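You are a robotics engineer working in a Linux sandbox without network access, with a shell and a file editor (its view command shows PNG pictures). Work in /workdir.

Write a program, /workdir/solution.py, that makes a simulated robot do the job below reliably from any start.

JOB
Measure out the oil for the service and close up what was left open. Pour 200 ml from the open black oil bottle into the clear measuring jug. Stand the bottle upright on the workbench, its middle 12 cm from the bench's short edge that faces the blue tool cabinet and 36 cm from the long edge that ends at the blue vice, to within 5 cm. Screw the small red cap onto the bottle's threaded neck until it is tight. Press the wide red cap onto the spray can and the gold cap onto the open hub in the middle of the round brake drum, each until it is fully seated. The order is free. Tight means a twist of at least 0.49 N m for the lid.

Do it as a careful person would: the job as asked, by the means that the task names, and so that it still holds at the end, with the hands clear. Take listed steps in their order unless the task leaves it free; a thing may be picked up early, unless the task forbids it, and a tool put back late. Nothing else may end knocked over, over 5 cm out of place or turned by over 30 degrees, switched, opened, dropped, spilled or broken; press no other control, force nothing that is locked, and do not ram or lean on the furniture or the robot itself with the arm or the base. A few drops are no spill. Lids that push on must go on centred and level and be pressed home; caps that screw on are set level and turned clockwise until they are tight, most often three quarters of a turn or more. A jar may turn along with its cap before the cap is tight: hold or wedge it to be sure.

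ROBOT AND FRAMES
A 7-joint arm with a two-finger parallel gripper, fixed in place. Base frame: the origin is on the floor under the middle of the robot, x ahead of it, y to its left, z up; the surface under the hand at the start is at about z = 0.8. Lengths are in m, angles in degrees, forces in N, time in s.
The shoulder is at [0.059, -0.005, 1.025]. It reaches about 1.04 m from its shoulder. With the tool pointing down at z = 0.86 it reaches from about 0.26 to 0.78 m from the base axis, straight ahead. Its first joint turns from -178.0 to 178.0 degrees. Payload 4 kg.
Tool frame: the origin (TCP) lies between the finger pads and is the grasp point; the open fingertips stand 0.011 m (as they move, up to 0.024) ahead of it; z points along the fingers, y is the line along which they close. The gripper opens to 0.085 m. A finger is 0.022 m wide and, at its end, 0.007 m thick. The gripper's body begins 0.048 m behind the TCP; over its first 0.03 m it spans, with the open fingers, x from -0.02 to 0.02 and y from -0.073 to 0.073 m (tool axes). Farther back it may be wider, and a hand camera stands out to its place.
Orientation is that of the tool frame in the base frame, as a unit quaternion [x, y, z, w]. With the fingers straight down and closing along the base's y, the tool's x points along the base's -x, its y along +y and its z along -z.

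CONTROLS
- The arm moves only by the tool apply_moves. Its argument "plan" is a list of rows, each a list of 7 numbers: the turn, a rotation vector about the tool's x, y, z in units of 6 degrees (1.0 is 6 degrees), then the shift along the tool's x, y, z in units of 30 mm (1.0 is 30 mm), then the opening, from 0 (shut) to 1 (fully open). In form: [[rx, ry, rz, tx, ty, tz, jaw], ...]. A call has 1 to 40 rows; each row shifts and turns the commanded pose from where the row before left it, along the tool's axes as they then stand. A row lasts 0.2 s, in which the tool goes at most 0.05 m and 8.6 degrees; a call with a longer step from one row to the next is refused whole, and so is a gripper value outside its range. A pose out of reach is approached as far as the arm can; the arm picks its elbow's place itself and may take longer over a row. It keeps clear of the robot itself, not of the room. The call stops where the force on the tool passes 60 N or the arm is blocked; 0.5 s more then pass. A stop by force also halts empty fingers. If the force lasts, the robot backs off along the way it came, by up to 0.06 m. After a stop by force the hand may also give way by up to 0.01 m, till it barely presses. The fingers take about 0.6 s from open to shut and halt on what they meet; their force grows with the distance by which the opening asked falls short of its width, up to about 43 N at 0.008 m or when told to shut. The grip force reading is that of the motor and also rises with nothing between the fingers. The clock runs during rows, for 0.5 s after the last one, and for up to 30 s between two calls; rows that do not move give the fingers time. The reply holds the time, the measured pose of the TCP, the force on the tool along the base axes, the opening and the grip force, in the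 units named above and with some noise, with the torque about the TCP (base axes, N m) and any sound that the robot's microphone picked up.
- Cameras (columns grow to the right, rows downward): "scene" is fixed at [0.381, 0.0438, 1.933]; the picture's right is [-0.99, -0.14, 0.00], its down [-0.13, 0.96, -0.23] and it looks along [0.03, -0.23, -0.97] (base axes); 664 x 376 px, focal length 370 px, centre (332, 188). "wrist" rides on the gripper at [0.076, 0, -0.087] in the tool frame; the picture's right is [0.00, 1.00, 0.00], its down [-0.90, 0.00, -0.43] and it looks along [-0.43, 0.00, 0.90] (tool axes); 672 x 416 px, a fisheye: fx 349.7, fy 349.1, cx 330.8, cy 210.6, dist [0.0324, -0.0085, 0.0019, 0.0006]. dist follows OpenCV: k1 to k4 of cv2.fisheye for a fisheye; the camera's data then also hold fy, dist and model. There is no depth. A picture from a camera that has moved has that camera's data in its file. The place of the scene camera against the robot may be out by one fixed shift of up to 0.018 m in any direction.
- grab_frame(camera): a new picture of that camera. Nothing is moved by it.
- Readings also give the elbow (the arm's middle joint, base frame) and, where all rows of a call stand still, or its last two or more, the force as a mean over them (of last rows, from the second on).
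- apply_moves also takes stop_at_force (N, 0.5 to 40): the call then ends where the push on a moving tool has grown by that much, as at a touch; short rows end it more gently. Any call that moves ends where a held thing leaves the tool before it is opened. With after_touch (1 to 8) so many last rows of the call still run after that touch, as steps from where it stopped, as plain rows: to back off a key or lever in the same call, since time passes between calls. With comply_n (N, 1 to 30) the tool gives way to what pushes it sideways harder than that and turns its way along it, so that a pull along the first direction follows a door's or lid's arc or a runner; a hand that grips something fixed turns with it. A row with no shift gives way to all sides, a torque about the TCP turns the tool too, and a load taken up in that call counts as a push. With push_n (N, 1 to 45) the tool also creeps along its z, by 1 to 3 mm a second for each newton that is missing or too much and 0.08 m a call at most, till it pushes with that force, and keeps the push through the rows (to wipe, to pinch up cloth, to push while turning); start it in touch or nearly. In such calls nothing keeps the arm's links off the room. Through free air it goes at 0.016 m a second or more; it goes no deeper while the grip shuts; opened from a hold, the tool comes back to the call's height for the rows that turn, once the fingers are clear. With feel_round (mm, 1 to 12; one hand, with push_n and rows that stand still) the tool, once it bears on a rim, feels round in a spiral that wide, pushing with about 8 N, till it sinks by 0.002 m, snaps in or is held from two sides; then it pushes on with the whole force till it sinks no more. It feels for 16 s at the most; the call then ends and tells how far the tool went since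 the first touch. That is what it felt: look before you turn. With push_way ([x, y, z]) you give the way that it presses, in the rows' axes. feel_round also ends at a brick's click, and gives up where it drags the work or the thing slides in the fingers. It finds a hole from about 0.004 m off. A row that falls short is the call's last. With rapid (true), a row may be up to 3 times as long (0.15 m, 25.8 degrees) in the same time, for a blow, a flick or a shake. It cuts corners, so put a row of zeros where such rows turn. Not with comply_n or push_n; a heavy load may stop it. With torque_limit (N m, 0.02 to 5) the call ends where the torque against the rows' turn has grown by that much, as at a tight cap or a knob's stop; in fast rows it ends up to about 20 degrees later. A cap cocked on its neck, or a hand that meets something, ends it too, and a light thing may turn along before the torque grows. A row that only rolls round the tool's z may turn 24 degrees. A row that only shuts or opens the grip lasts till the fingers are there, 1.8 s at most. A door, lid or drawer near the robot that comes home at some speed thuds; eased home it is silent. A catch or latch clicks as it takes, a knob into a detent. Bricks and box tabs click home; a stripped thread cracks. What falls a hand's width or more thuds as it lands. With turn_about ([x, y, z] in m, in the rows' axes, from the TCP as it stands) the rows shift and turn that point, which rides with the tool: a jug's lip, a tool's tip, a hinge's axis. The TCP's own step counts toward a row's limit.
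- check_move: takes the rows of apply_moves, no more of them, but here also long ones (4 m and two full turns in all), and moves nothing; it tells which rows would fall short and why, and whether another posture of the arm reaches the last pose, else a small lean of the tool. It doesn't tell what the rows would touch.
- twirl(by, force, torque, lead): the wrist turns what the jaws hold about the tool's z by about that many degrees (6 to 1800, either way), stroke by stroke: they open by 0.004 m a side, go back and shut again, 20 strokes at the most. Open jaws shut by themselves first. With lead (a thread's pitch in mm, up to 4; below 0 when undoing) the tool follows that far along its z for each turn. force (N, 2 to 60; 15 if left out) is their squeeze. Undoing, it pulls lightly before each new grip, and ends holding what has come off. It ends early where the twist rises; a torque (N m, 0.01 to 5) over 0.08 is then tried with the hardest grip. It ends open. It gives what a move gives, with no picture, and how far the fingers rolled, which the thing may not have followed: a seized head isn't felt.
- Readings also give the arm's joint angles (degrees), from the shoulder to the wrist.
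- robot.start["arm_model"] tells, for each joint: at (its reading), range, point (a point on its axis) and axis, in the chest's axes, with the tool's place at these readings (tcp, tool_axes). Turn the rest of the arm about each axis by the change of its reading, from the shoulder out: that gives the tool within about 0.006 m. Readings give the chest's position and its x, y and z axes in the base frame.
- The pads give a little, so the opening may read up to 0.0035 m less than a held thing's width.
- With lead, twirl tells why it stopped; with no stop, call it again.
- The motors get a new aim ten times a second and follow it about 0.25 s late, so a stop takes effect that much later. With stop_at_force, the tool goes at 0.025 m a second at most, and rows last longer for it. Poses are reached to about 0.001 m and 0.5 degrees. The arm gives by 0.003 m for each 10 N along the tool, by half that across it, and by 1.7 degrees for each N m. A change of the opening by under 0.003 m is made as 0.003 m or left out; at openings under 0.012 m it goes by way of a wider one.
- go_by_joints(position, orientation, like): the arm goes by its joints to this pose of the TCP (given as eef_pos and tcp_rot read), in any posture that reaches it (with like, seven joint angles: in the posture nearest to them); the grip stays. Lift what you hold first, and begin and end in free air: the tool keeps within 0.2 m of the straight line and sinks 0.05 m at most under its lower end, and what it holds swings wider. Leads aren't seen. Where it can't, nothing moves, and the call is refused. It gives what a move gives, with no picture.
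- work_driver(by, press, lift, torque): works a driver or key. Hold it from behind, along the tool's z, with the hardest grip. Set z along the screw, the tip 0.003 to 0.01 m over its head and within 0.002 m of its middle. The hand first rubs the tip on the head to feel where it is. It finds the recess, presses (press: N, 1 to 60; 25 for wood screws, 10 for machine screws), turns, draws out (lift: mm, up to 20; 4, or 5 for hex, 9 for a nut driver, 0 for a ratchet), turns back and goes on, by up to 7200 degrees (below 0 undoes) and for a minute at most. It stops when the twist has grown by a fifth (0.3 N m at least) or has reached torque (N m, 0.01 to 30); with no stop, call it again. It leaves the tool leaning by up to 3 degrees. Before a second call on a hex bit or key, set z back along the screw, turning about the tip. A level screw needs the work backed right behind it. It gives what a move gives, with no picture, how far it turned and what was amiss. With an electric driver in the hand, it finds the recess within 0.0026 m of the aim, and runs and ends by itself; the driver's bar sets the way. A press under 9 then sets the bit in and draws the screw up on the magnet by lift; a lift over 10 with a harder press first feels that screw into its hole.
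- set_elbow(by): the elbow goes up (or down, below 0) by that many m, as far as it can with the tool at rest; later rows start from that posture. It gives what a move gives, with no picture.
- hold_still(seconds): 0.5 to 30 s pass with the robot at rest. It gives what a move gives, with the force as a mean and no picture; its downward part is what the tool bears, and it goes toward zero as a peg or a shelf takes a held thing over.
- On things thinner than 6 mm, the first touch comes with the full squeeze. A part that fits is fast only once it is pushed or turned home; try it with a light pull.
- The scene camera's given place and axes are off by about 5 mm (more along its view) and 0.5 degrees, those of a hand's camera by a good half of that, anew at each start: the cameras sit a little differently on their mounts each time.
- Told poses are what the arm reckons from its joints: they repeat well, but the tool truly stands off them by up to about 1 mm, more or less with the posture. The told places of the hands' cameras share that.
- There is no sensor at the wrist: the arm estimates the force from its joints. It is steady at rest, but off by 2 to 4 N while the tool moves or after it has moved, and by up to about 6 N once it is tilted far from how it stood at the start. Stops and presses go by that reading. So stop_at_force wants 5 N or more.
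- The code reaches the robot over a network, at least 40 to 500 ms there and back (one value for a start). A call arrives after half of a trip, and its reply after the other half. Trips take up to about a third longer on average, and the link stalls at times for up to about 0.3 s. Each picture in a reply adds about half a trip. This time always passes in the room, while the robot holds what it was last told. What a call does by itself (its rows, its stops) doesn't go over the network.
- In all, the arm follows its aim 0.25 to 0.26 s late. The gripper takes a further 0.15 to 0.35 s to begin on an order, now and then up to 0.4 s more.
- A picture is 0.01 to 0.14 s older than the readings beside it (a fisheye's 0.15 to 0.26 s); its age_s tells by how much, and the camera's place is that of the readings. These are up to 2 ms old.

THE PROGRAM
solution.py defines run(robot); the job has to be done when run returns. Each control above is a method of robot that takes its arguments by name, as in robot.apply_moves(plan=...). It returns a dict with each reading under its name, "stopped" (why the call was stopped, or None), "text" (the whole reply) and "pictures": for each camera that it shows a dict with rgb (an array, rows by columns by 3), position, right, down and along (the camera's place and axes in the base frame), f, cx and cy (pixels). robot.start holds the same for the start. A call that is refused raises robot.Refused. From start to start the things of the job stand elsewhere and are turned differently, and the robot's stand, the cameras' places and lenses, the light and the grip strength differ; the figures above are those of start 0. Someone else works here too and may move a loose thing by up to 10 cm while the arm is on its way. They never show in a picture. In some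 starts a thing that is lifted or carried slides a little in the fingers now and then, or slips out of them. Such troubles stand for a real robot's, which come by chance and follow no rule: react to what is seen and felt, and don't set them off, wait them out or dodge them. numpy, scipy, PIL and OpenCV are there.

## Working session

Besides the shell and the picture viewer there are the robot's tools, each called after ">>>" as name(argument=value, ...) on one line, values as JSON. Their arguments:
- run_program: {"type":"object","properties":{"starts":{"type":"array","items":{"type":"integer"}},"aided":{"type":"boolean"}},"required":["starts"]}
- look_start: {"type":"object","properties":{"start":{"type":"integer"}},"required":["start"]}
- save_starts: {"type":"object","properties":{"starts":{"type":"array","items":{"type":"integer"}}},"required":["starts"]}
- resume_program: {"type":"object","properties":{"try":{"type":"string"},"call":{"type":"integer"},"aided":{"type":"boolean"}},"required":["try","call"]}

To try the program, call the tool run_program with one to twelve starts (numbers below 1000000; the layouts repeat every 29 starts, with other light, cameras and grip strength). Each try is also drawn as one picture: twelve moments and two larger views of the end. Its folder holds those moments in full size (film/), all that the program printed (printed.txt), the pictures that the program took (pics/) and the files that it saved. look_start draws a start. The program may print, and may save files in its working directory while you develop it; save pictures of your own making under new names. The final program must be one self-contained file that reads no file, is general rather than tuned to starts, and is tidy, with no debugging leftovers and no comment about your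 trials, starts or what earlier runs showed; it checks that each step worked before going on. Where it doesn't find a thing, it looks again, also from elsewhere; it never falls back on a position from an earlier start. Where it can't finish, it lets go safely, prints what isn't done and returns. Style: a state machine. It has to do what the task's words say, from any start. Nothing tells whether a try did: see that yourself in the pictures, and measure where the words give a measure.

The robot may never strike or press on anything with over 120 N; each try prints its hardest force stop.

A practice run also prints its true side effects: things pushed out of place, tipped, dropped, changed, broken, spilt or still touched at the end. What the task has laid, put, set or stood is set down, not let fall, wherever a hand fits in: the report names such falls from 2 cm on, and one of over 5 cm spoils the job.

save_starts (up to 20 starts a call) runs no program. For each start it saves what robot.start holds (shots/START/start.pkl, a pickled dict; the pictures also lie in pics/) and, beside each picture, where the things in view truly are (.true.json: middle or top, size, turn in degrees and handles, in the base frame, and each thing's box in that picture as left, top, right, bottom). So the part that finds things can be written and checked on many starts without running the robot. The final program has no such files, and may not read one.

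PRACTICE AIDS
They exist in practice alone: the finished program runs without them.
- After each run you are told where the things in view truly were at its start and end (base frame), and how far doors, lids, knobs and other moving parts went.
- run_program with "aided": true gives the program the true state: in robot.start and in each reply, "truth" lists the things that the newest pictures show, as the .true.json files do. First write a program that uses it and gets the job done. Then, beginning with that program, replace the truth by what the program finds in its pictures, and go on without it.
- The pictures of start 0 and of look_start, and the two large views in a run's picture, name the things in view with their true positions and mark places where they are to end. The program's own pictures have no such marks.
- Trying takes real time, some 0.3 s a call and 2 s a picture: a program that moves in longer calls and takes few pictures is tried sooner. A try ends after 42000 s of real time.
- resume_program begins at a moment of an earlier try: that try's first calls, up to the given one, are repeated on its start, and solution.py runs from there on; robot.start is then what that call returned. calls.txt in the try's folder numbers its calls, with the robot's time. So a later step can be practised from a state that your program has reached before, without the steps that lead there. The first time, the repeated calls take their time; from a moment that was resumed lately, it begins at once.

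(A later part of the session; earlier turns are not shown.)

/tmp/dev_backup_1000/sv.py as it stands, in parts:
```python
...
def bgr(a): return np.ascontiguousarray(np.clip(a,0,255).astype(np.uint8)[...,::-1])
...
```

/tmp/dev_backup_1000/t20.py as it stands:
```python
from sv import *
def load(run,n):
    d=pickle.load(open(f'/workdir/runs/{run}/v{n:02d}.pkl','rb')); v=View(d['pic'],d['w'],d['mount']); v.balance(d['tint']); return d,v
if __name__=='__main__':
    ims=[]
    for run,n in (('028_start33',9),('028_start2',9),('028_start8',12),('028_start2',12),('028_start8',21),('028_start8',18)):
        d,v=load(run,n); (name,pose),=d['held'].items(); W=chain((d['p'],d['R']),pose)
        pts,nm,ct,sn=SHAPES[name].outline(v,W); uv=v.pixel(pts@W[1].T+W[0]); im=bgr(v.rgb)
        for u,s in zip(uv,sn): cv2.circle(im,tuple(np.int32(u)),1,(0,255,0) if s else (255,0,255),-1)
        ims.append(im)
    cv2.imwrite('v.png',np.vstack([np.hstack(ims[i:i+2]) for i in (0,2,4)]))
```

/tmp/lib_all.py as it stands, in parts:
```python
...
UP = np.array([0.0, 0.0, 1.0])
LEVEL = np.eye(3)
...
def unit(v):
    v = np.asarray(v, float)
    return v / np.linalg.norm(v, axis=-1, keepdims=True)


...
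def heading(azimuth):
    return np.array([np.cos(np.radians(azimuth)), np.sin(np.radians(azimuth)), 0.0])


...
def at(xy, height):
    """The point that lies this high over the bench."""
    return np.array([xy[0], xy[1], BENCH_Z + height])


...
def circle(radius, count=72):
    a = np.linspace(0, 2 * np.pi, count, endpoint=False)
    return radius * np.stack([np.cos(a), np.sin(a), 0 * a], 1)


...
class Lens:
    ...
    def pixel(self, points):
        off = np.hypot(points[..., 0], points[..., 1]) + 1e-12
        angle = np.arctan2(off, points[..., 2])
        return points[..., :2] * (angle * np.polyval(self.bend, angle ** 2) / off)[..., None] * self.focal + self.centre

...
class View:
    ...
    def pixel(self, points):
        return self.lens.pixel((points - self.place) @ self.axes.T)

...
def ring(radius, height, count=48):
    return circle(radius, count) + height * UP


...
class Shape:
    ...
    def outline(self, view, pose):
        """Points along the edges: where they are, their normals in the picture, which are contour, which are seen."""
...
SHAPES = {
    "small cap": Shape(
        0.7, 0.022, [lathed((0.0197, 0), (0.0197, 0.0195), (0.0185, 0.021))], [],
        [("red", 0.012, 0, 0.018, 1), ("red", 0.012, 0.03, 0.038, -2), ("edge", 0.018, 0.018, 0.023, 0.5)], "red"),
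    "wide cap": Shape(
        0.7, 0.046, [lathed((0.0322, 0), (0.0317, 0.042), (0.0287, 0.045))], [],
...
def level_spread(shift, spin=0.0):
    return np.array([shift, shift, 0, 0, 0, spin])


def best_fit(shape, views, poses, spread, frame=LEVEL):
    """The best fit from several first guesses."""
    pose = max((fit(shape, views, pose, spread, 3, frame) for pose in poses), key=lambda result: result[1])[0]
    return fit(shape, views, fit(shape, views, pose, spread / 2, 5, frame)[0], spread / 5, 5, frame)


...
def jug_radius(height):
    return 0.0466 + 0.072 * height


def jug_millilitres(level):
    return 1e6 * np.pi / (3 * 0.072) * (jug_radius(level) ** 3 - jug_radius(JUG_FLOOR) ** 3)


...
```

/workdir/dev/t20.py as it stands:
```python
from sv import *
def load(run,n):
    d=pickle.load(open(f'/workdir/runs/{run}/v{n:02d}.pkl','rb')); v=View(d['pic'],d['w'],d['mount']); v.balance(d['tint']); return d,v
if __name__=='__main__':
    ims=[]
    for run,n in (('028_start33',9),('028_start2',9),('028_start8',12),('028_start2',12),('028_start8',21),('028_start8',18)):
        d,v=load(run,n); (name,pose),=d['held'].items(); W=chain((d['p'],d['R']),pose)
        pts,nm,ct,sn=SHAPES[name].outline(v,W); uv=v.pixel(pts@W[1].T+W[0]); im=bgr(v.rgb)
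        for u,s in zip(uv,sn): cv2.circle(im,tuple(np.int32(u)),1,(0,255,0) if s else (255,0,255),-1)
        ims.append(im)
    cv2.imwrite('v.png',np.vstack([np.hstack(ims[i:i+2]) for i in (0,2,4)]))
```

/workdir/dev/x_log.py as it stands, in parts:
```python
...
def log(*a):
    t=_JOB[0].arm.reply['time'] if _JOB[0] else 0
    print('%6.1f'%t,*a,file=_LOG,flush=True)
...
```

View /workdir/runs/035_start21/film.png

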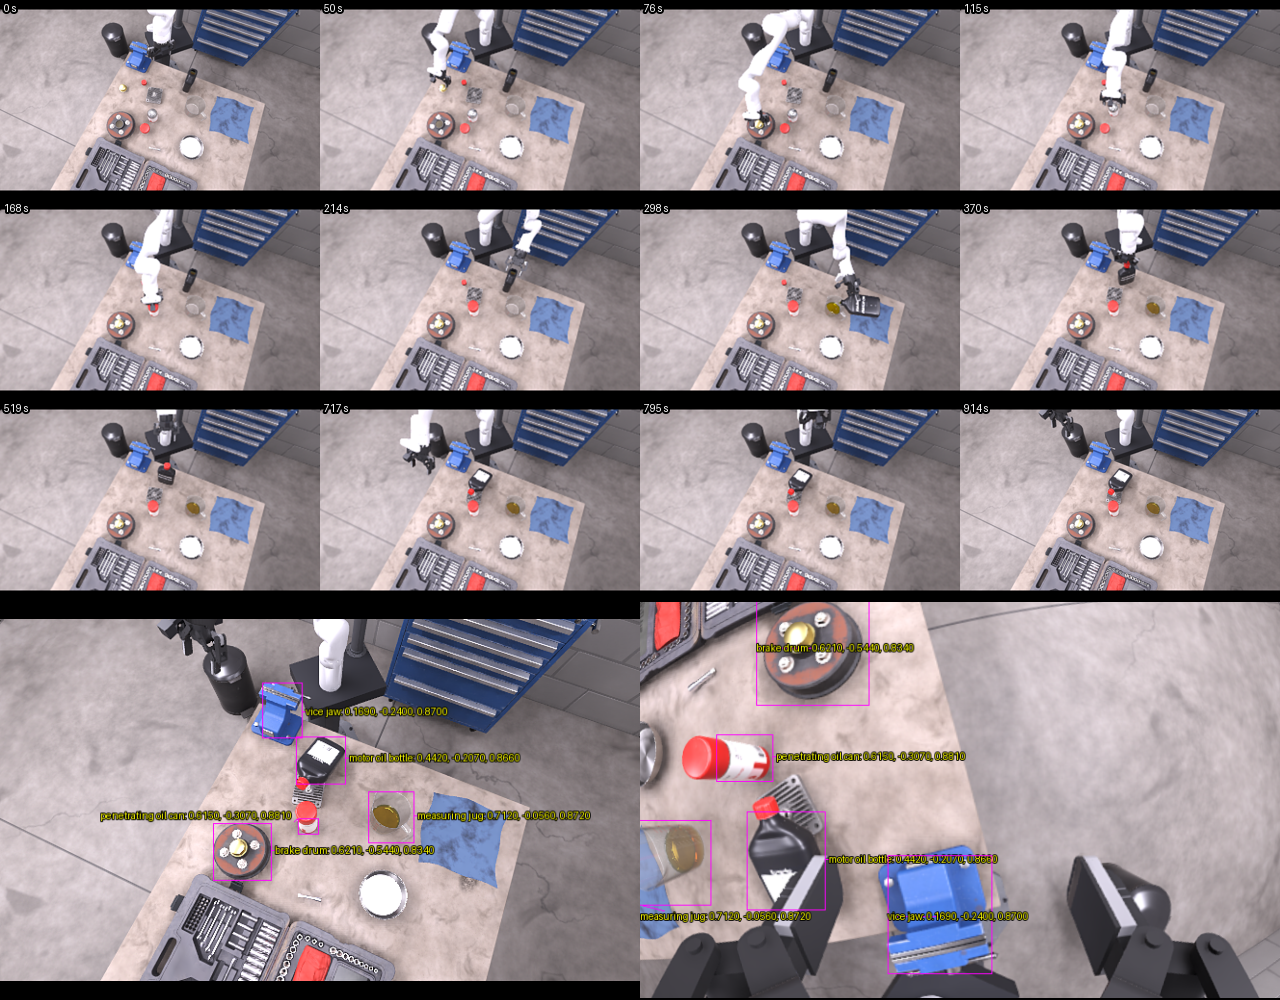

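```bash
cd /workdir; for s in 8 15 21; do echo "== $s"; grep -E "weigh|OIL|refit bottle|spot jug| pour | aim |TROUBLE|take \['bottle" runs/035_start$s/log.txt | sed '/stand_bottle/q' | cut -c1-135 | sed 's/      weigh//; s/ real.*//' | awk '/askew/{exit} {print}'; done
```

```text
== 8
  56.5 TROUBLE a move fell short: stopped in row 4: the held thing left the tool; the commanded pose is now the measured one
 159.2      take ['bottle', 0.02] -> 2 w 0.0552 38.3 z 0.9747 lean 70
 166.7   v21 refit bottle [1.3 0.2 7.2] 2.4 w 0.0552 err [-2.7 -3.3  1.2] tilt 0 model 2.6
 166.7   v21 spot jug moved 3.2 q [0.39 0.39 0.25 0.2  0.15] tilt 0 err [-0.3 -1.2] true tilt 0
 166.7   v21 OIL 0.0
 166.7 #101 aim oil (real 178)
 178.0   v22 refit bottle [ 1.5  0.7 -0.1] 1.2 w 0.0552 err [-4.8 -1.3  0. ] tilt 3 model 0.6
 182.6   v23 refit bottle [-2.6  0.5  9.2] 0.5 w 0.0552 err [-10.2  -3.7  -0.8] tilt 54 model 54.9
 182.6   v23 spot jug moved 0.4 q [0.53 0.54 0.1  0.1  0.09] tilt 0 err [-0.  -1.5] true tilt 0
 192.2   v24 refit bottle [-10.7  -0.2  -3.3] 8.6 w 0.0547 err [-1.8 -1.   1. ] tilt 9 model 8.7
 192.2   v24 spot jug moved 0.9 q [0.38 0.38 0.29 0.17 0.14] tilt 0 err [ 0.8 -1.3] true tilt 0
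 192.2   v24 OIL 0.0
 206.6   v25 refit bottle [-6.7  0.3  6.1] 5.3 w 0.0545 err [-2.1 -2.7  0.4] tilt 6 model 5.2
 209.5   v26 refit bottle [ 0.2 -0.2 -0.9] 0.4 w 0.0545 err [-2.  -2.  -0.4] tilt 1 model 0.4
 253.4      take ['bottle', 0.02] -> 2 w 0.0552 38.8 z 0.9751 lean 69
 256.0   v29 refit bottle [0.9 0.8 0.6] 1.6 w 0.0552 err [-0.2 -2.4 -0.5] tilt 0 model 1.6
 256.0   v29 spot jug moved 7.2 q [0.4  0.4  0.23 0.15 0.1 ] tilt 0 err [3.3 5.5] true tilt 0
 256.0   v29 OIL 0.0
 256.0 #147 aim oil (real 300)
 259.9   v30 refit bottle [-0.4  0.  -1. ] 0.6 w 0.0552 err [-0.9 -1.6 -0.1] tilt 2 model 0.7
 264.3   v31 refit bottle [0.5 0.1 0.7] 0.5 w 0.0552 err [-0.8 -1.6  0.1] tilt 55 model 55.0
 264.3   v31 spot jug moved 4.7 q [0.49 0.47 0.1  0.12 0.14] tilt 0 err [1.3 1.2] true tilt 0
 264.3 #153 pour oil (real 314)
 268.6  tilt 79.11 F -4.780 n 1 poured 9.6 ahead 16.3 left 569 sd 195 true tilt 79
 269.9  tilt 79.11 F -4.790 n 2 poured 0.6 ahead 0.8 left 475 sd 149 true tilt 79
 271.2  tilt 79.11 F -4.760 n 3 poured 0.7 ahead 0.9 left 477 sd 149 true tilt 79
 273.4  tilt 83.49 F -4.850 n 1 poured 10.1 ahead 17.0 left 468 sd 137 true tilt 84
 274.7  tilt 83.49 F -4.640 n 2 poured 66.6 ahead 87.9 left 624 sd 28 true tilt 84
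 276.0  tilt 83.49 F -4.540 n 3 poured 73.2 ahead 88.3 left 605 sd 30 true tilt 84
 277.3  tilt 83.49 F -4.460 n 4 poured 78.6 ahead 89.8 left 585 sd 28 true tilt 84
 279.5  tilt 84.47 F -4.060 n 1 poured 102.2 ahead 116.9 left 561 sd 27 true tilt 84
 280.9  tilt 84.47 F -3.950 n 2 poured 115.4 ahead 126.9 left 547 sd 26 true tilt 84
 282.2  tilt 84.47 F -3.860 n 3 poured 125.3 ahead 134.7 left 538 sd 25 true tilt 84
 283.5  tilt 84.47 F -3.780 n 4 poured 133.8 ahead 141.8 left 533 sd 24 true tilt 84
 284.9  tilt 84.47 F -3.720 n 5 poured 141.1 ahead 147.8 left 527 sd 22 true tilt 84
 286.2  tilt 84.47 F -3.680 n 6 poured 146.4 ahead 152.0 left 518 sd 19 true tilt 84
 287.5  tilt 84.47 F -3.640 n 7 poured 150.9 ahead 155.7 left 511 sd 15 true tilt 84
 288.8  tilt 84.47 F -3.600 n 8 poured 155.0 ahead 159.0 left 507 sd 13 true tilt 84
 290.1  tilt 84.47 F -3.570 n 9 poured 158.5 ahead 162.0 left 503 sd 11 true tilt 84
 291.5  tilt 84.47 F -3.550 n 10 poured 161.7 ahead 164.7 left 498 sd 9 true tilt 84
 293.6  tilt 85.20 F -3.430 n 1 poured 170.5 ahead 176.9 left 489 sd 8 true tilt 85
 294.9  tilt 85.20 F -3.360 n 2 poured 176.1 ahead 181.6 left 483 sd 8 true tilt 85
 296.3  tilt 85.20 F -3.320 n 3 poured 181.2 ahead 185.8 left 478 sd 8 true tilt 85
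 297.6  tilt 85.20 F -3.260 n 4 poured 185.5 ahead 189.5 left 474 sd 8 true tilt 85
 299.0  tilt 85.20 F -3.240 n 5 poured 189.3 ahead 192.7 left 470 sd 7 true tilt 85
 307.3   v32 refit bottle [-0.2 -0.1  0.8] 0.4 w 0.0552 err [ 0.4 -2.3  0. ] tilt 1 model 0.3
 307.3   v32 spot jug moved 3.7 q [0.47 0.48 0.2  0.11 0.17] tilt 0 err [2.9 4.5] true tilt 0
 307.3   v32 OIL 151.5648407352573
 307.3 #183 aim oil (real 1650)
 311.8   v33 refit bottle [ 0.6 -0.   0.5] 0.6 w 0.0552 err [ 0.3 -3.2  0.1] tilt 2 model 0.3
 316.3   v34 refit bottle [ 0.1 -0.1  0.3] 0.7 w 0.0552 err [ 0.5 -3.   0.3] tilt 55 model 55.4
 316.3   v34 spot jug moved 3.9 q [0.48 0.3  0.12 0.1  0.1 ] tilt 0 err [1.2 1.1] true tilt 0
 316.3 #189 pour oil (real 1666)
 320.5  tilt 85.86 F -5.620 n 1 poured 158.7 ahead 164.5 left 470 sd 10 true tilt 86
 321.8  tilt 85.86 F -5.570 n 2 poured 163.8 ahead 168.8 left 464 sd 10 true tilt 86
 323.1  tilt 85.86 F -5.520 n 3 poured 168.3 ahead 172.7 left 460 sd 10 true tilt 86
 324.5  tilt 85.95 F -5.510 n 4 poured 172.6 ahead 176.8 left 455 sd 10 true tilt 86
 325.8  tilt 85.86 F -5.480 n 5 poured 175.7 ahead 179.0 left 452 sd 9 true tilt 86
 327.1  tilt 85.95 F -5.470 n 6 poured 178.5 ahead 181.7 left 448 sd 9 true tilt 86
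 328.4  tilt 85.95 F -5.450 n 7 poured 180.9 ahead 183.7 left 445 sd 8 true tilt 86
 329.8  tilt 86.03 F -5.420 n 8 poured 183.6 ahead 186.4 left 441 sd 8 true tilt 86
 331.1  tilt 86.03 F -5.410 n 9 poured 185.6 ahead 188.0 left 437 sd 7 true tilt 86
 332.4  tilt 86.03 F -5.380 n 10 poured 187.6 ahead 189.7 left 435 sd 7 true tilt 86
 333.8  tilt 86.03 F -5.360 n 11 poured 189.5 ahead 191.4 left 432 sd 6 true tilt 86
 335.1  tilt 86.03 F -5.340 n 12 poured 191.2 ahead 193.0 left 430 sd 6 true tilt 86
 336.4  tilt 86.03 F -5.330 n 13 poured 192.7 ahead 194.3 left 429 sd 5 true tilt 86
 337.8  tilt 86.03 F -5.330 n 14 poured 193.9 ahead 195.3 left 426 sd 5 true tilt 86
 339.1  tilt 86.03 F -5.320 n 15 poured 194.9 ahead 196.2 left 424 sd 4 true tilt 86
 340.4  tilt 86.03 F -5.310 n 16 poured 195.9 ahead 197.0 left 423 sd 4 true tilt 86
 341.7  tilt 86.03 F -5.260 n 17 poured 197.5 ahead 198.6 left 423 sd 4 true tilt 86
 349.9   v35 refit bottle [-0.6 -0.2 -0.3] 0.5 w 0.0552 err [ 0.6 -3.3 -0.4] tilt 2 model 0.3
 349.9   v35 spot jug moved 3.9 q [0.44 0.44 0.11 0.18 0.21] tilt 0 err [2.9 4.5] true tilt 0
 349.9   v35 OIL 202.02673992602743
 353.4   v36 refit bottle [-0.2  0.3 -2. ] 1.0 w 0.0552 err [-0.7 -1.4 -0.8] tilt 2 model 1.2
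 465.2   v42 refit bottle [-6.6  0.7 -1.2] 12.0 w 0.0396 err [-0.8  6.5 -1.8] tilt 0 model 12.0
== 15
 178.8      take ['bottle', 0.02] -> 4 w 0.0558 36.1 z 0.9749 lean 62
 181.1   v21 refit bottle [-0.   0.6  2.3] 1.6 w 0.0558 err [-0.9  0.3  1.4] tilt 0 model 1.4
 181.1   v21 spot jug moved 1.4 q [0.41 0.41 0.21 0.18 0.18] tilt 0 err [-1.1  0.1] true tilt 0
 181.1   v21 OIL 0.0
 181.1 #110 aim oil (real 198)
 184.9   v22 refit bottle [-0.4 -0.  -0.3] 0.5 w 0.0558 err [-0.8  0.3  2.1] tilt 2 model 0.6
 189.2   v23 refit bottle [ 0.3  0.5 -0.5] 0.3 w 0.0561 err [-0.6  0.9  1.9] tilt 55 model 54.8
 189.2   v23 spot jug moved 1.5 q [0.62 0.62 0.13 0.1  0.11] tilt 0 err [-2.4  0.7] true tilt 0
 189.2 #116 pour oil (real 212)
 193.4  tilt 78.92 F -7.510 n 1 poured 8.5 ahead 15.0 left 570 sd 197 true tilt 79
 194.7  tilt 78.88 F -7.450 n 2 poured 6.9 ahead 9.7 left 578 sd 179 true tilt 79
 196.0  tilt 78.88 F -7.390 n 3 poured 23.2 ahead 29.1 left 735 sd 66 true tilt 79
 198.1  tilt 80.69 F -7.390 n 1 poured 43.4 ahead 57.9 left 714 sd 63 true tilt 80
 199.3  tilt 80.69 F -7.270 n 2 poured 59.5 ahead 72.3 left 712 sd 23 true tilt 80
 200.6  tilt 80.77 F -7.150 n 3 poured 76.3 ahead 87.8 left 698 sd 23 true tilt 80
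 202.7  tilt 81.65 F -7.510 n 1 poured 99.4 ahead 114.3 left 675 sd 24 true tilt 81
 204.0  tilt 81.65 F -7.490 n 2 poured 106.0 ahead 117.4 left 665 sd 24 true tilt 81
 205.3  tilt 81.65 F -7.380 n 3 poured 114.4 ahead 123.6 left 654 sd 24 true tilt 81
 206.6  tilt 81.65 F -7.320 n 4 poured 120.8 ahead 128.3 left 644 sd 22 true tilt 81
 207.9  tilt 81.65 F -7.240 n 5 poured 128.1 ahead 134.5 left 640 sd 22 true tilt 81
 209.2  tilt 81.65 F -7.200 n 6 poured 133.5 ahead 139.0 left 635 sd 20 true tilt 81
 210.5  tilt 81.65 F -7.170 n 7 poured 137.9 ahead 142.6 left 627 sd 18 true tilt 81
 211.8  tilt 81.65 F -7.110 n 8 poured 141.5 ahead 145.8 left 628 sd 16 true tilt 81
 213.1  tilt 81.65 F -7.070 n 9 poured 144.6 ahead 148.5 left 628 sd 15 true tilt 81
 214.3  tilt 81.65 F -7.030 n 10 poured 147.2 ahead 151.0 left 629 sd 14 true tilt 81
 215.6  tilt 81.65 F -7.030 n 11 poured 150.5 ahead 153.7 left 624 sd 12 true tilt 81
 216.9  tilt 81.65 F -7.030 n 12 poured 154.3 ahead 157.0 left 615 sd 10 true tilt 81
 219.0  tilt 82.34 F -8.250 n 1 poured 161.7 ahead 167.2 left 608 sd 10 true tilt 82
 220.3  tilt 82.34 F -8.230 n 2 poured 166.4 ahead 171.1 left 603 sd 10 true tilt 82
 221.6  tilt 82.38 F -8.160 n 3 poured 170.8 ahead 175.1 left 598 sd 9 true tilt 82
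 222.9  tilt 82.38 F -8.130 n 4 poured 174.7 ahead 178.5 left 594 sd 9 true tilt 82
 224.2  tilt 82.38 F -8.110 n 5 poured 178.0 ahead 181.4 left 590 sd 9 true tilt 82
 225.5  tilt 82.38 F -8.090 n 6 poured 181.0 ahead 184.0 left 587 sd 9 true tilt 82
 226.8  tilt 82.38 F -8.050 n 7 poured 183.4 ahead 186.1 left 585 sd 9 true tilt 82
 228.1  tilt 82.38 F -8.050 n 8 poured 186.1 ahead 188.4 left 582 sd 8 true tilt 82
 229.3  tilt 82.38 F -8.040 n 9 poured 188.5 ahead 190.6 left 579 sd 8 true tilt 82
 236.6   v24 refit bottle [ 0.  -0.5  0.7] 0.3 w 0.0561 err [-0.8  0.1  1. ] tilt 1 model 0.3
 236.6   v24 spot jug moved 2.8 q [0.4  0.41 0.19 0.19 0.2 ] tilt 0 err [-0.8 -1.6] true tilt 0
 236.6   v24 OIL 184.10050998583213
 236.6 #151 aim oil (real 2031)
 241.0   v25 refit bottle [-0.   0.7  0.2] 0.4 w 0.0561 err [-1.4  0.9  1.4] tilt 2 model 0.3
 245.5   v26 refit bottle [-6.1 -0.7 10.6] 3.4 w 0.0558 err [-3.8 -0.6  1.7] tilt 53 model 54.5
 245.5   v26 spot jug moved 2.5 q [0.58 0.26 0.15 0.13 0.16] tilt 0 err [-2.2  0.4] true tilt 0
 245.5 #157 pour oil (real 2044)
 250.0  tilt 83.05 F -8.760 n 1 poured 189.3 ahead 194.0 left 573 sd 8 true tilt 82
 251.3  tilt 83.05 F -8.750 n 2 poured 193.3 ahead 197.3 left 570 sd 8 true tilt 82
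 252.6  tilt 83.05 F -8.760 n 3 poured 196.6 ahead 200.1 left 567 sd 8 true tilt 82
 260.6   v27 refit bottle [-0.2 -0.1 -0.2] 0.8 w 0.0558 err [-3.  -0.4  1.8] tilt 3 model 0.3
 260.6   v27 spot jug moved 2.7 q [0.37 0.38 0.19 0.15 0.13] tilt 0 err [-1.1 -2.1] true tilt 0
 260.6   v27 OIL 187.07939504848585
 260.6 #165 aim oil (real 2275)
 264.4   v28 refit bottle [0.1 0.3 0.2] 0.4 w 0.0558 err [-3.6  0.6  1.6] tilt 3 model 0.2
 268.7   v29 refit bottle [-0.   0.3 -0.6] 0.2 w 0.0558 err [-2.8 -0.1  1.3] tilt 54 model 55.0
 268.7   v29 spot jug moved 3.1 q [0.65 0.17 0.14 0.1  0.13] tilt 0 err [-2.9  0.5] true tilt 0
 268.7 #171 pour oil (real 2290)
 272.6  tilt 83.15 F -6.660 n 1 poured 190.6 ahead 193.8 left 561 sd 8 true tilt 82
 273.9  tilt 83.15 F -6.620 n 2 poured 193.4 ahead 196.2 left 558 sd 8 true tilt 82
 275.2  tilt 83.15 F -6.620 n 3 poured 195.9 ahead 198.4 left 555 sd 8 true tilt 82
 276.5  tilt 83.15 F -6.600 n 4 poured 198.1 ahead 200.4 left 553 sd 8 true tilt 82
 283.7   v30 refit bottle [-0.2 -0.3  0.3] 0.2 w 0.0558 err [-2.9  0.2  1.6] tilt 3 model 0.4
 283.7   v30 spot jug moved 3.2 q [0.37 0.37 0.21 0.19 0.16] tilt 0 err [-0.8 -2. ] true tilt 0
 283.7   v30 OIL 200.52803217144415
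 287.2   v31 refit bottle [ 0.1  0.2 -0.1] 0.1 w 0.0558 err [-3.3  1.4  1.5] tilt 3 model 0.0
 365.2   v37 refit bottle [-3.9  0.6 -0.4] 1.4 w 0.0391 err [3.7 1.  0.9] tilt 0 model 0.9
 402.9   v38 refit bottle [-9.7 -3.4 -7.9] 19.7 w 0.0394 err [ 6.3 -9.  -8.6] tilt 2 model 19.6
 415.4 TROUBLE the bottle is not at its place
 470.0   v47 refit bottle [-1.9  0.1  1.2] 1.1 w 0.0391 err [1.1 1.  0.4] tilt 1 model 0.4
 509.6   v48 refit bottle [-4.7 -1.  -3.7] 12.7 w 0.0401 err [ 4.5 -4.9 -3.1] tilt 3 model 10.3
== 21
 219.4      take ['bottle', 0.02] -> 5 w 0.056 27.7 z 0.9747 lean 62
 222.6   v21 refit bottle [-7.2  0.4  1.7] 0.7 w 0.056 err [ 0.2 -0.6  6.9] tilt 0 model 0.6
 222.6   v21 spot jug moved 1.3 q [0.4  0.4  0.23 0.16 0.13] tilt 0 err [2.1 1.2] true tilt 0
 222.6   v21 OIL 0.0
 222.6 #112 aim oil (real 228)
 230.3   v22 refit bottle [-5.  -0.  -0.4] 6.6 w 0.056 err [ 1.6 -1.3  7.5] tilt 6 model 6.6
 235.7   v23 refit bottle [ 5.3 -0.3  1.7] 0.5 w 0.056 err [-1.4 -0.5 -0.8] tilt 54 model 54.9
 235.7   v23 spot jug moved 1.2 q [0.53 0.52 0.15 0.14 0.12] tilt 0 err [ 2.1 -0. ] true tilt 0
 235.7 #119 pour oil (real 251)
 240.3  tilt 78.98 F -9.080 n 1 poured 10.6 ahead 16.6 left 568 sd 194 true tilt 78
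 241.8  tilt 78.98 F -9.150 n 2 poured 0.2 ahead 0.2 left 464 sd 142 true tilt 78
 243.5  tilt 78.98 F -9.140 n 3 poured 0.1 ahead 0.1 left 459 sd 139 true tilt 78
 246.2  tilt 84.03 F -8.070 n 1 poured 9.5 ahead 16.0 left 450 sd 128 true tilt 83
 247.8  tilt 84.03 F -8.040 n 2 poured 2.8 ahead 3.7 left 399 sd 101 true tilt 83
 249.5  tilt 84.03 F -8.010 n 3 poured 4.7 ahead 5.7 left 419 sd 100 true tilt 83
 252.2  tilt 86.87 F -6.700 n 1 poured 19.6 ahead 28.3 left 405 sd 88 true tilt 86
 253.7  tilt 86.87 F -6.480 n 2 poured 74.3 ahead 90.1 left 454 sd 17 true tilt 86
 255.3  tilt 86.87 F -6.370 n 3 poured 90.2 ahead 101.9 left 439 sd 17 true tilt 86
 258.0  tilt 88.05 F -6.920 n 1 poured 123.0 ahead 139.2 left 408 sd 18 true tilt 87
 259.6  tilt 88.05 F -6.750 n 2 poured 141.2 ahead 153.5 left 393 sd 18 true tilt 87
 261.3  tilt 88.05 F -6.660 n 3 poured 154.1 ahead 163.2 left 380 sd 17 true tilt 87
 262.9  tilt 88.05 F -6.540 n 4 poured 164.6 ahead 172.2 left 378 sd 17 true tilt 87
 264.5  tilt 88.05 F -6.470 n 5 poured 172.4 ahead 178.9 left 375 sd 15 true tilt 87
 266.1  tilt 88.05 F -6.410 n 6 poured 178.9 ahead 184.5 left 371 sd 13 true tilt 87
 267.6  tilt 88.05 F -6.390 n 7 poured 184.5 ahead 188.9 left 362 sd 10 true tilt 87
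 269.2  tilt 88.05 F -6.320 n 8 poured 188.9 ahead 192.8 left 360 sd 9 true tilt 87
 278.2   v24 refit bottle [-0.6 -0.1  4.3] 0.7 w 0.056 err [-3.1  0.5  0.3] tilt 3 model 1.0
 278.2   v24 spot jug moved 4.3 q [0.39 0.39 0.33 0.13 0.19] tilt 0 err [ 2.7 -4.3] true tilt 0
 278.2   v24 OIL 172.22017995772683
 278.2 #144 aim oil (real 1496)
 283.5   v25 refit bottle [-0.5 -0.1 -0.9] 0.9 w 0.056 err [-2.7 -0.4 -0.5] tilt 2 model 0.9
 289.5   v26 refit bottle [ 0.2  0.3 -0.2] 0.3 w 0.056 err [-1.9 -0.6 -1.4] tilt 54 model 55.1
 289.5   v26 spot jug moved 3.8 q [0.5  0.5  0.16 0.12 0.12] tilt 0 err [ 0.7 -1.1] true tilt 0
 289.5 #150 pour oil (real 1513)
 294.5  tilt 88.66 F -6.360 n 1 poured 180.5 ahead 186.9 left 356 sd 11 true tilt 88
 296.1  tilt 88.66 F -6.290 n 2 poured 187.3 ahead 192.6 left 350 sd 11 true tilt 88
 297.6  tilt 88.66 F -6.280 n 3 poured 192.5 ahead 197.0 left 344 sd 10 true tilt 88
 299.2  tilt 88.66 F -6.220 n 4 poured 197.3 ahead 201.2 left 339 sd 10 true tilt 88
 307.7   v27 refit bottle [-0.4 -0.6 -0.5] 0.5 w 0.056 err [-2.  -1.1 -0.4] tilt 1 model 0.4
 307.7   v27 spot jug moved 4.3 q [0.41 0.41 0.27 0.35 0.13] tilt 0 err [ 3.  -4.7] true tilt 0
 307.7   v27 OIL 196.03720972371602
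 315.4   v28 refit bottle [-0.2 -0.  -0.2] 0.7 w 0.056 err [-1.1  0.7 -0.4] tilt 1 model 0.4
 387.9 TROUBLE the small cap does not go onto its seat
 535.4 TROUBLE a move fell short: stopped in row 5: the held thing left the tool; the commanded pose is now the measured one
 627.7 TROUBLE the bottle has not been found
 722.0 TROUBLE the bottle has not been found
 815.2 TROUBLE the bottle has not been found
```

```bash
cd /workdir/dev; cat > t31.py <<'EOF'
from t20 import *
import re
ims=[]
for s in (4,8,15,21):
    run='035_start%d'%s
    for l in open(f'/workdir/runs/{run}/log.txt'):
        m=re.search(r'v(\d+) OIL (\S+)',l)
        if m and float(m[2])>0:
            d,v=load(run,int(m[1])); jug=best_fit(SHAPES['jug'],[v],[d['things']['jug']],level_spread(0.006))[0][0]
            c=v.pixel(jug+0.04*UP); k=2.6
            A=np.array([[k,0,220-k*c[0]],[0,k,220-k*c[1]]]); im=cv2.warpAffine(bgr(v.rgb),A,(440,440),flags=cv2.INTER_CUBIC)
            for ml,col in ((150,(255,0,0)),(200,(0,255,0)),(250,(0,0,255))):
                h=optimize.brentq(lambda h:jug_millilitres(h)-ml,0,0.1)
                for u in v.pixel(jug+ring(jug_radius(h),h,24)): cv2.circle(im,tuple(np.int32(A@[*u,1]).tolist()),1,col,-1)
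            cv2.putText(im,'%d v%s %.0f'%(s,m[1],float(m[2])),(4,16),0,0.6,(0,255,255),2); ims.append(im)
while len(ims)%3: ims.append(ims[0]*0)
cv2.imwrite('v.png',np.vstack([np.hstack(ims[i:i+3]) for i in range(0,len(ims),3)]))
EOF
OMP_NUM_THREADS=1 python3 t31.py
```

```text
(no output)
```

View /workdir/dev/v.png

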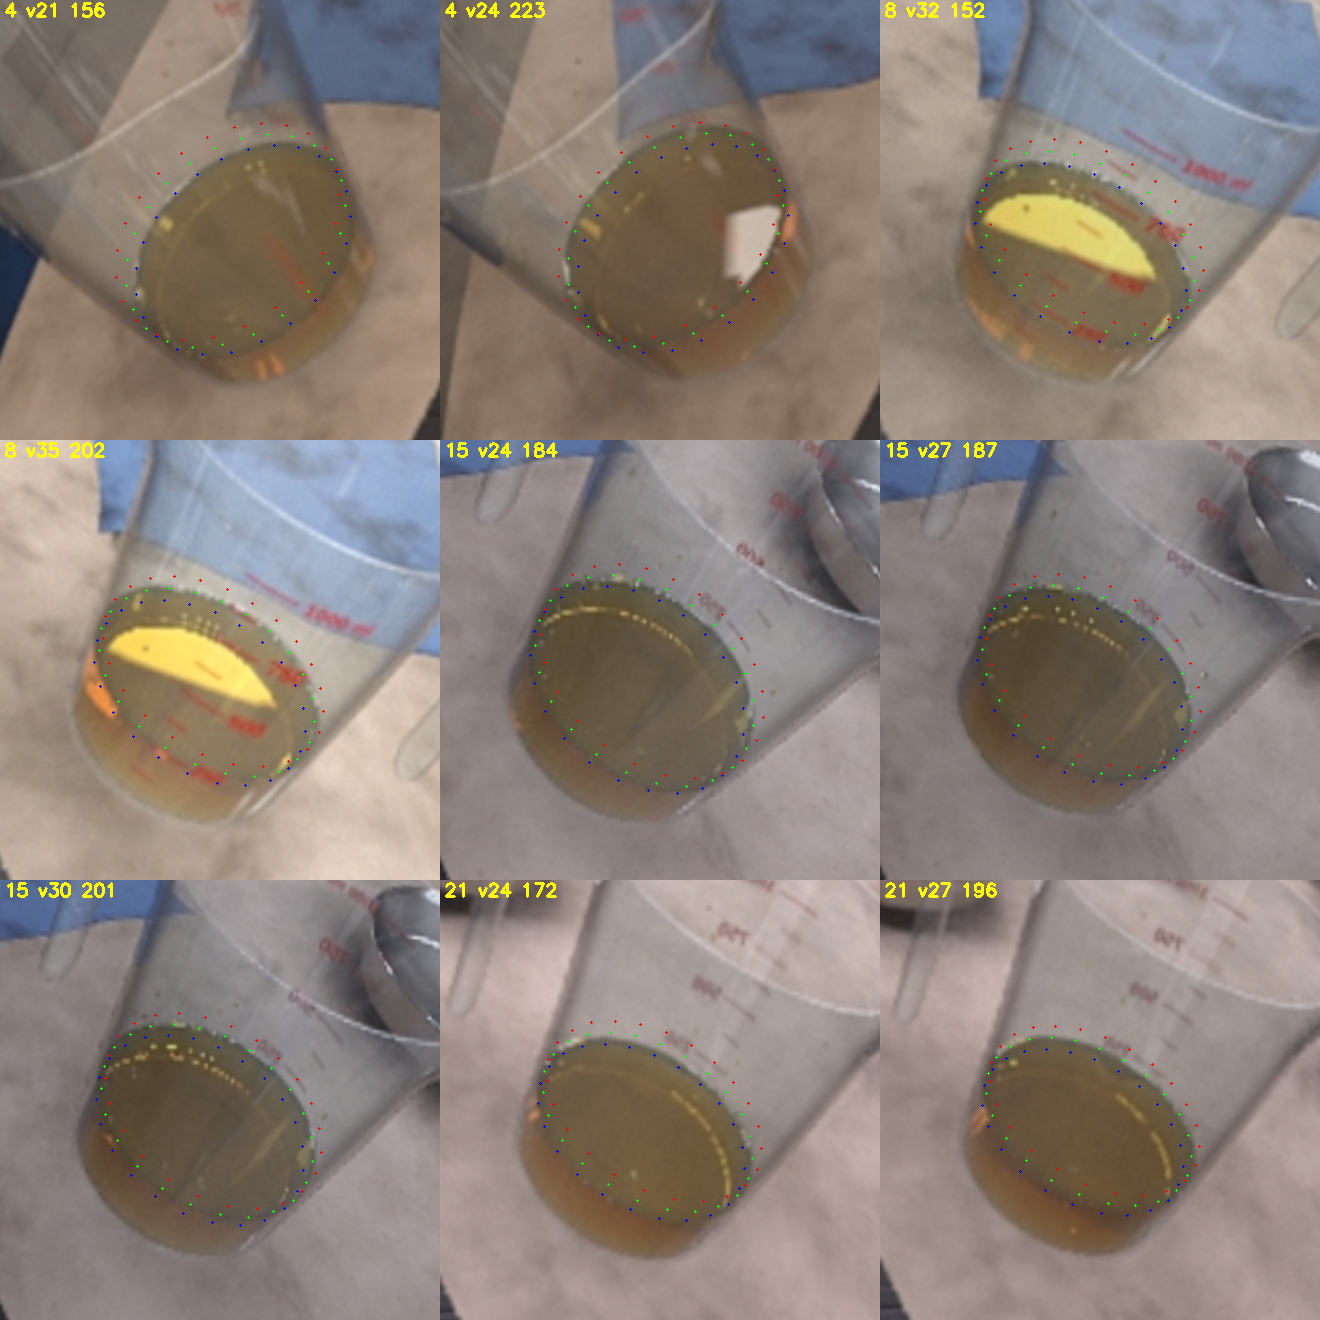

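```bash
cd /workdir/dev; cat > t32.py <<'EOF'
from t20 import *
ims=[]
for s,n in ((4,24),(8,35),(15,30),(21,27)):
    d,v=load('035_start%d'%s,n); P,q=best_fit(SHAPES['jug'],[v],[d['things']['jug']],level_spread(0.006)); jug=P[0]
    t=d['truth']['jug']; T=at(np.array(t['centre'])-0.015*heading(t['yaw']),0)
    c=v.pixel(jug+0.07*UP); k=2.8
    A=np.array([[k,0,330-k*c[0]],[0,k,330-k*c[1]]]); im=cv2.warpAffine(bgr(v.rgb),A,(660,660),flags=cv2.INTER_CUBIC)
    for J,col in ((jug,(0,255,0)),(T,(0,0,255))):
        pts=SHAPES['jug'].outline(v,(J,LEVEL))[0][::2]
        for u in v.pixel(pts+J): cv2.circle(im,tuple(np.int32(A@[*u,1]).tolist()),1,col,-1)
    w=unit((jug-v.place)*[1,1,0]); print(s,'err along view %.1f across %.1f'%(1e3*(jug-T)@w,1e3*np.cross(w,jug-T)[2]),'dist %.3f'%np.linalg.norm(jug-v.place),'elev %.0f'%np.degrees(np.arcsin((v.place-jug)[2]/np.linalg.norm(jug-v.place))),'mount',(d['mount']*1e3).round(1),t)
    ims.append(im)
cv2.imwrite('v.png',np.vstack([np.hstack(ims[i:i+2]) for i in range(0,len(ims),2)]))
EOF
OMP_NUM_THREADS=1 python3 t32.py
```

```text
4 err along view 2.2 across 0.0 dist 0.398 elev 48 mount [ 1.9  1.9  0.7 -5.1  4.   1.2] {'name': 'measuring jug', 'centre': [0.357, 0.444, 0.872], 'size': [0.173, 0.12, 0.145], 'yaw': 167.0, 'tilt': 0, 'foot_top_z': [0.8, 0.945], 'handles': [[0.278, 0.461, 0.88]]}
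8 err along view 5.1 across -1.6 dist 0.405 elev 43 mount [ 2.6  0.7  5.4  3.2 -0.   5.5] {'name': 'measuring jug', 'centre': [0.388, 0.72, 0.872], 'size': [0.173, 0.12, 0.145], 'yaw': 0.0, 'tilt': 0, 'foot_top_z': [0.8, 0.945], 'handles': [[0.468, 0.72, 0.88]]}
15 err along view 0.8 across -2.0 dist 0.412 elev 46 mount [ 3.2  1.  -4.6  1.4 -0.7  0.3] {'name': 'measuring jug', 'centre': [0.506, -0.592, 0.872], 'size': [0.173, 0.12, 0.145], 'yaw': 31.0, 'tilt': 0, 'foot_top_z': [0.8, 0.945], 'handles': [[0.575, -0.55, 0.88]]}
21 err along view 5.4 across 1.6 dist 0.429 elev 41 mount [ 0.3 -0.2  4.8  1.1 -1.9  0.2] {'name': 'measuring jug', 'centre': [0.712, -0.056, 0.872], 'size': [0.173, 0.12, 0.145], 'yaw': 16.0, 'tilt': 0, 'foot_top_z': [0.8, 0.945], 'handles': [[0.789, -0.033, 0.88]]}
```

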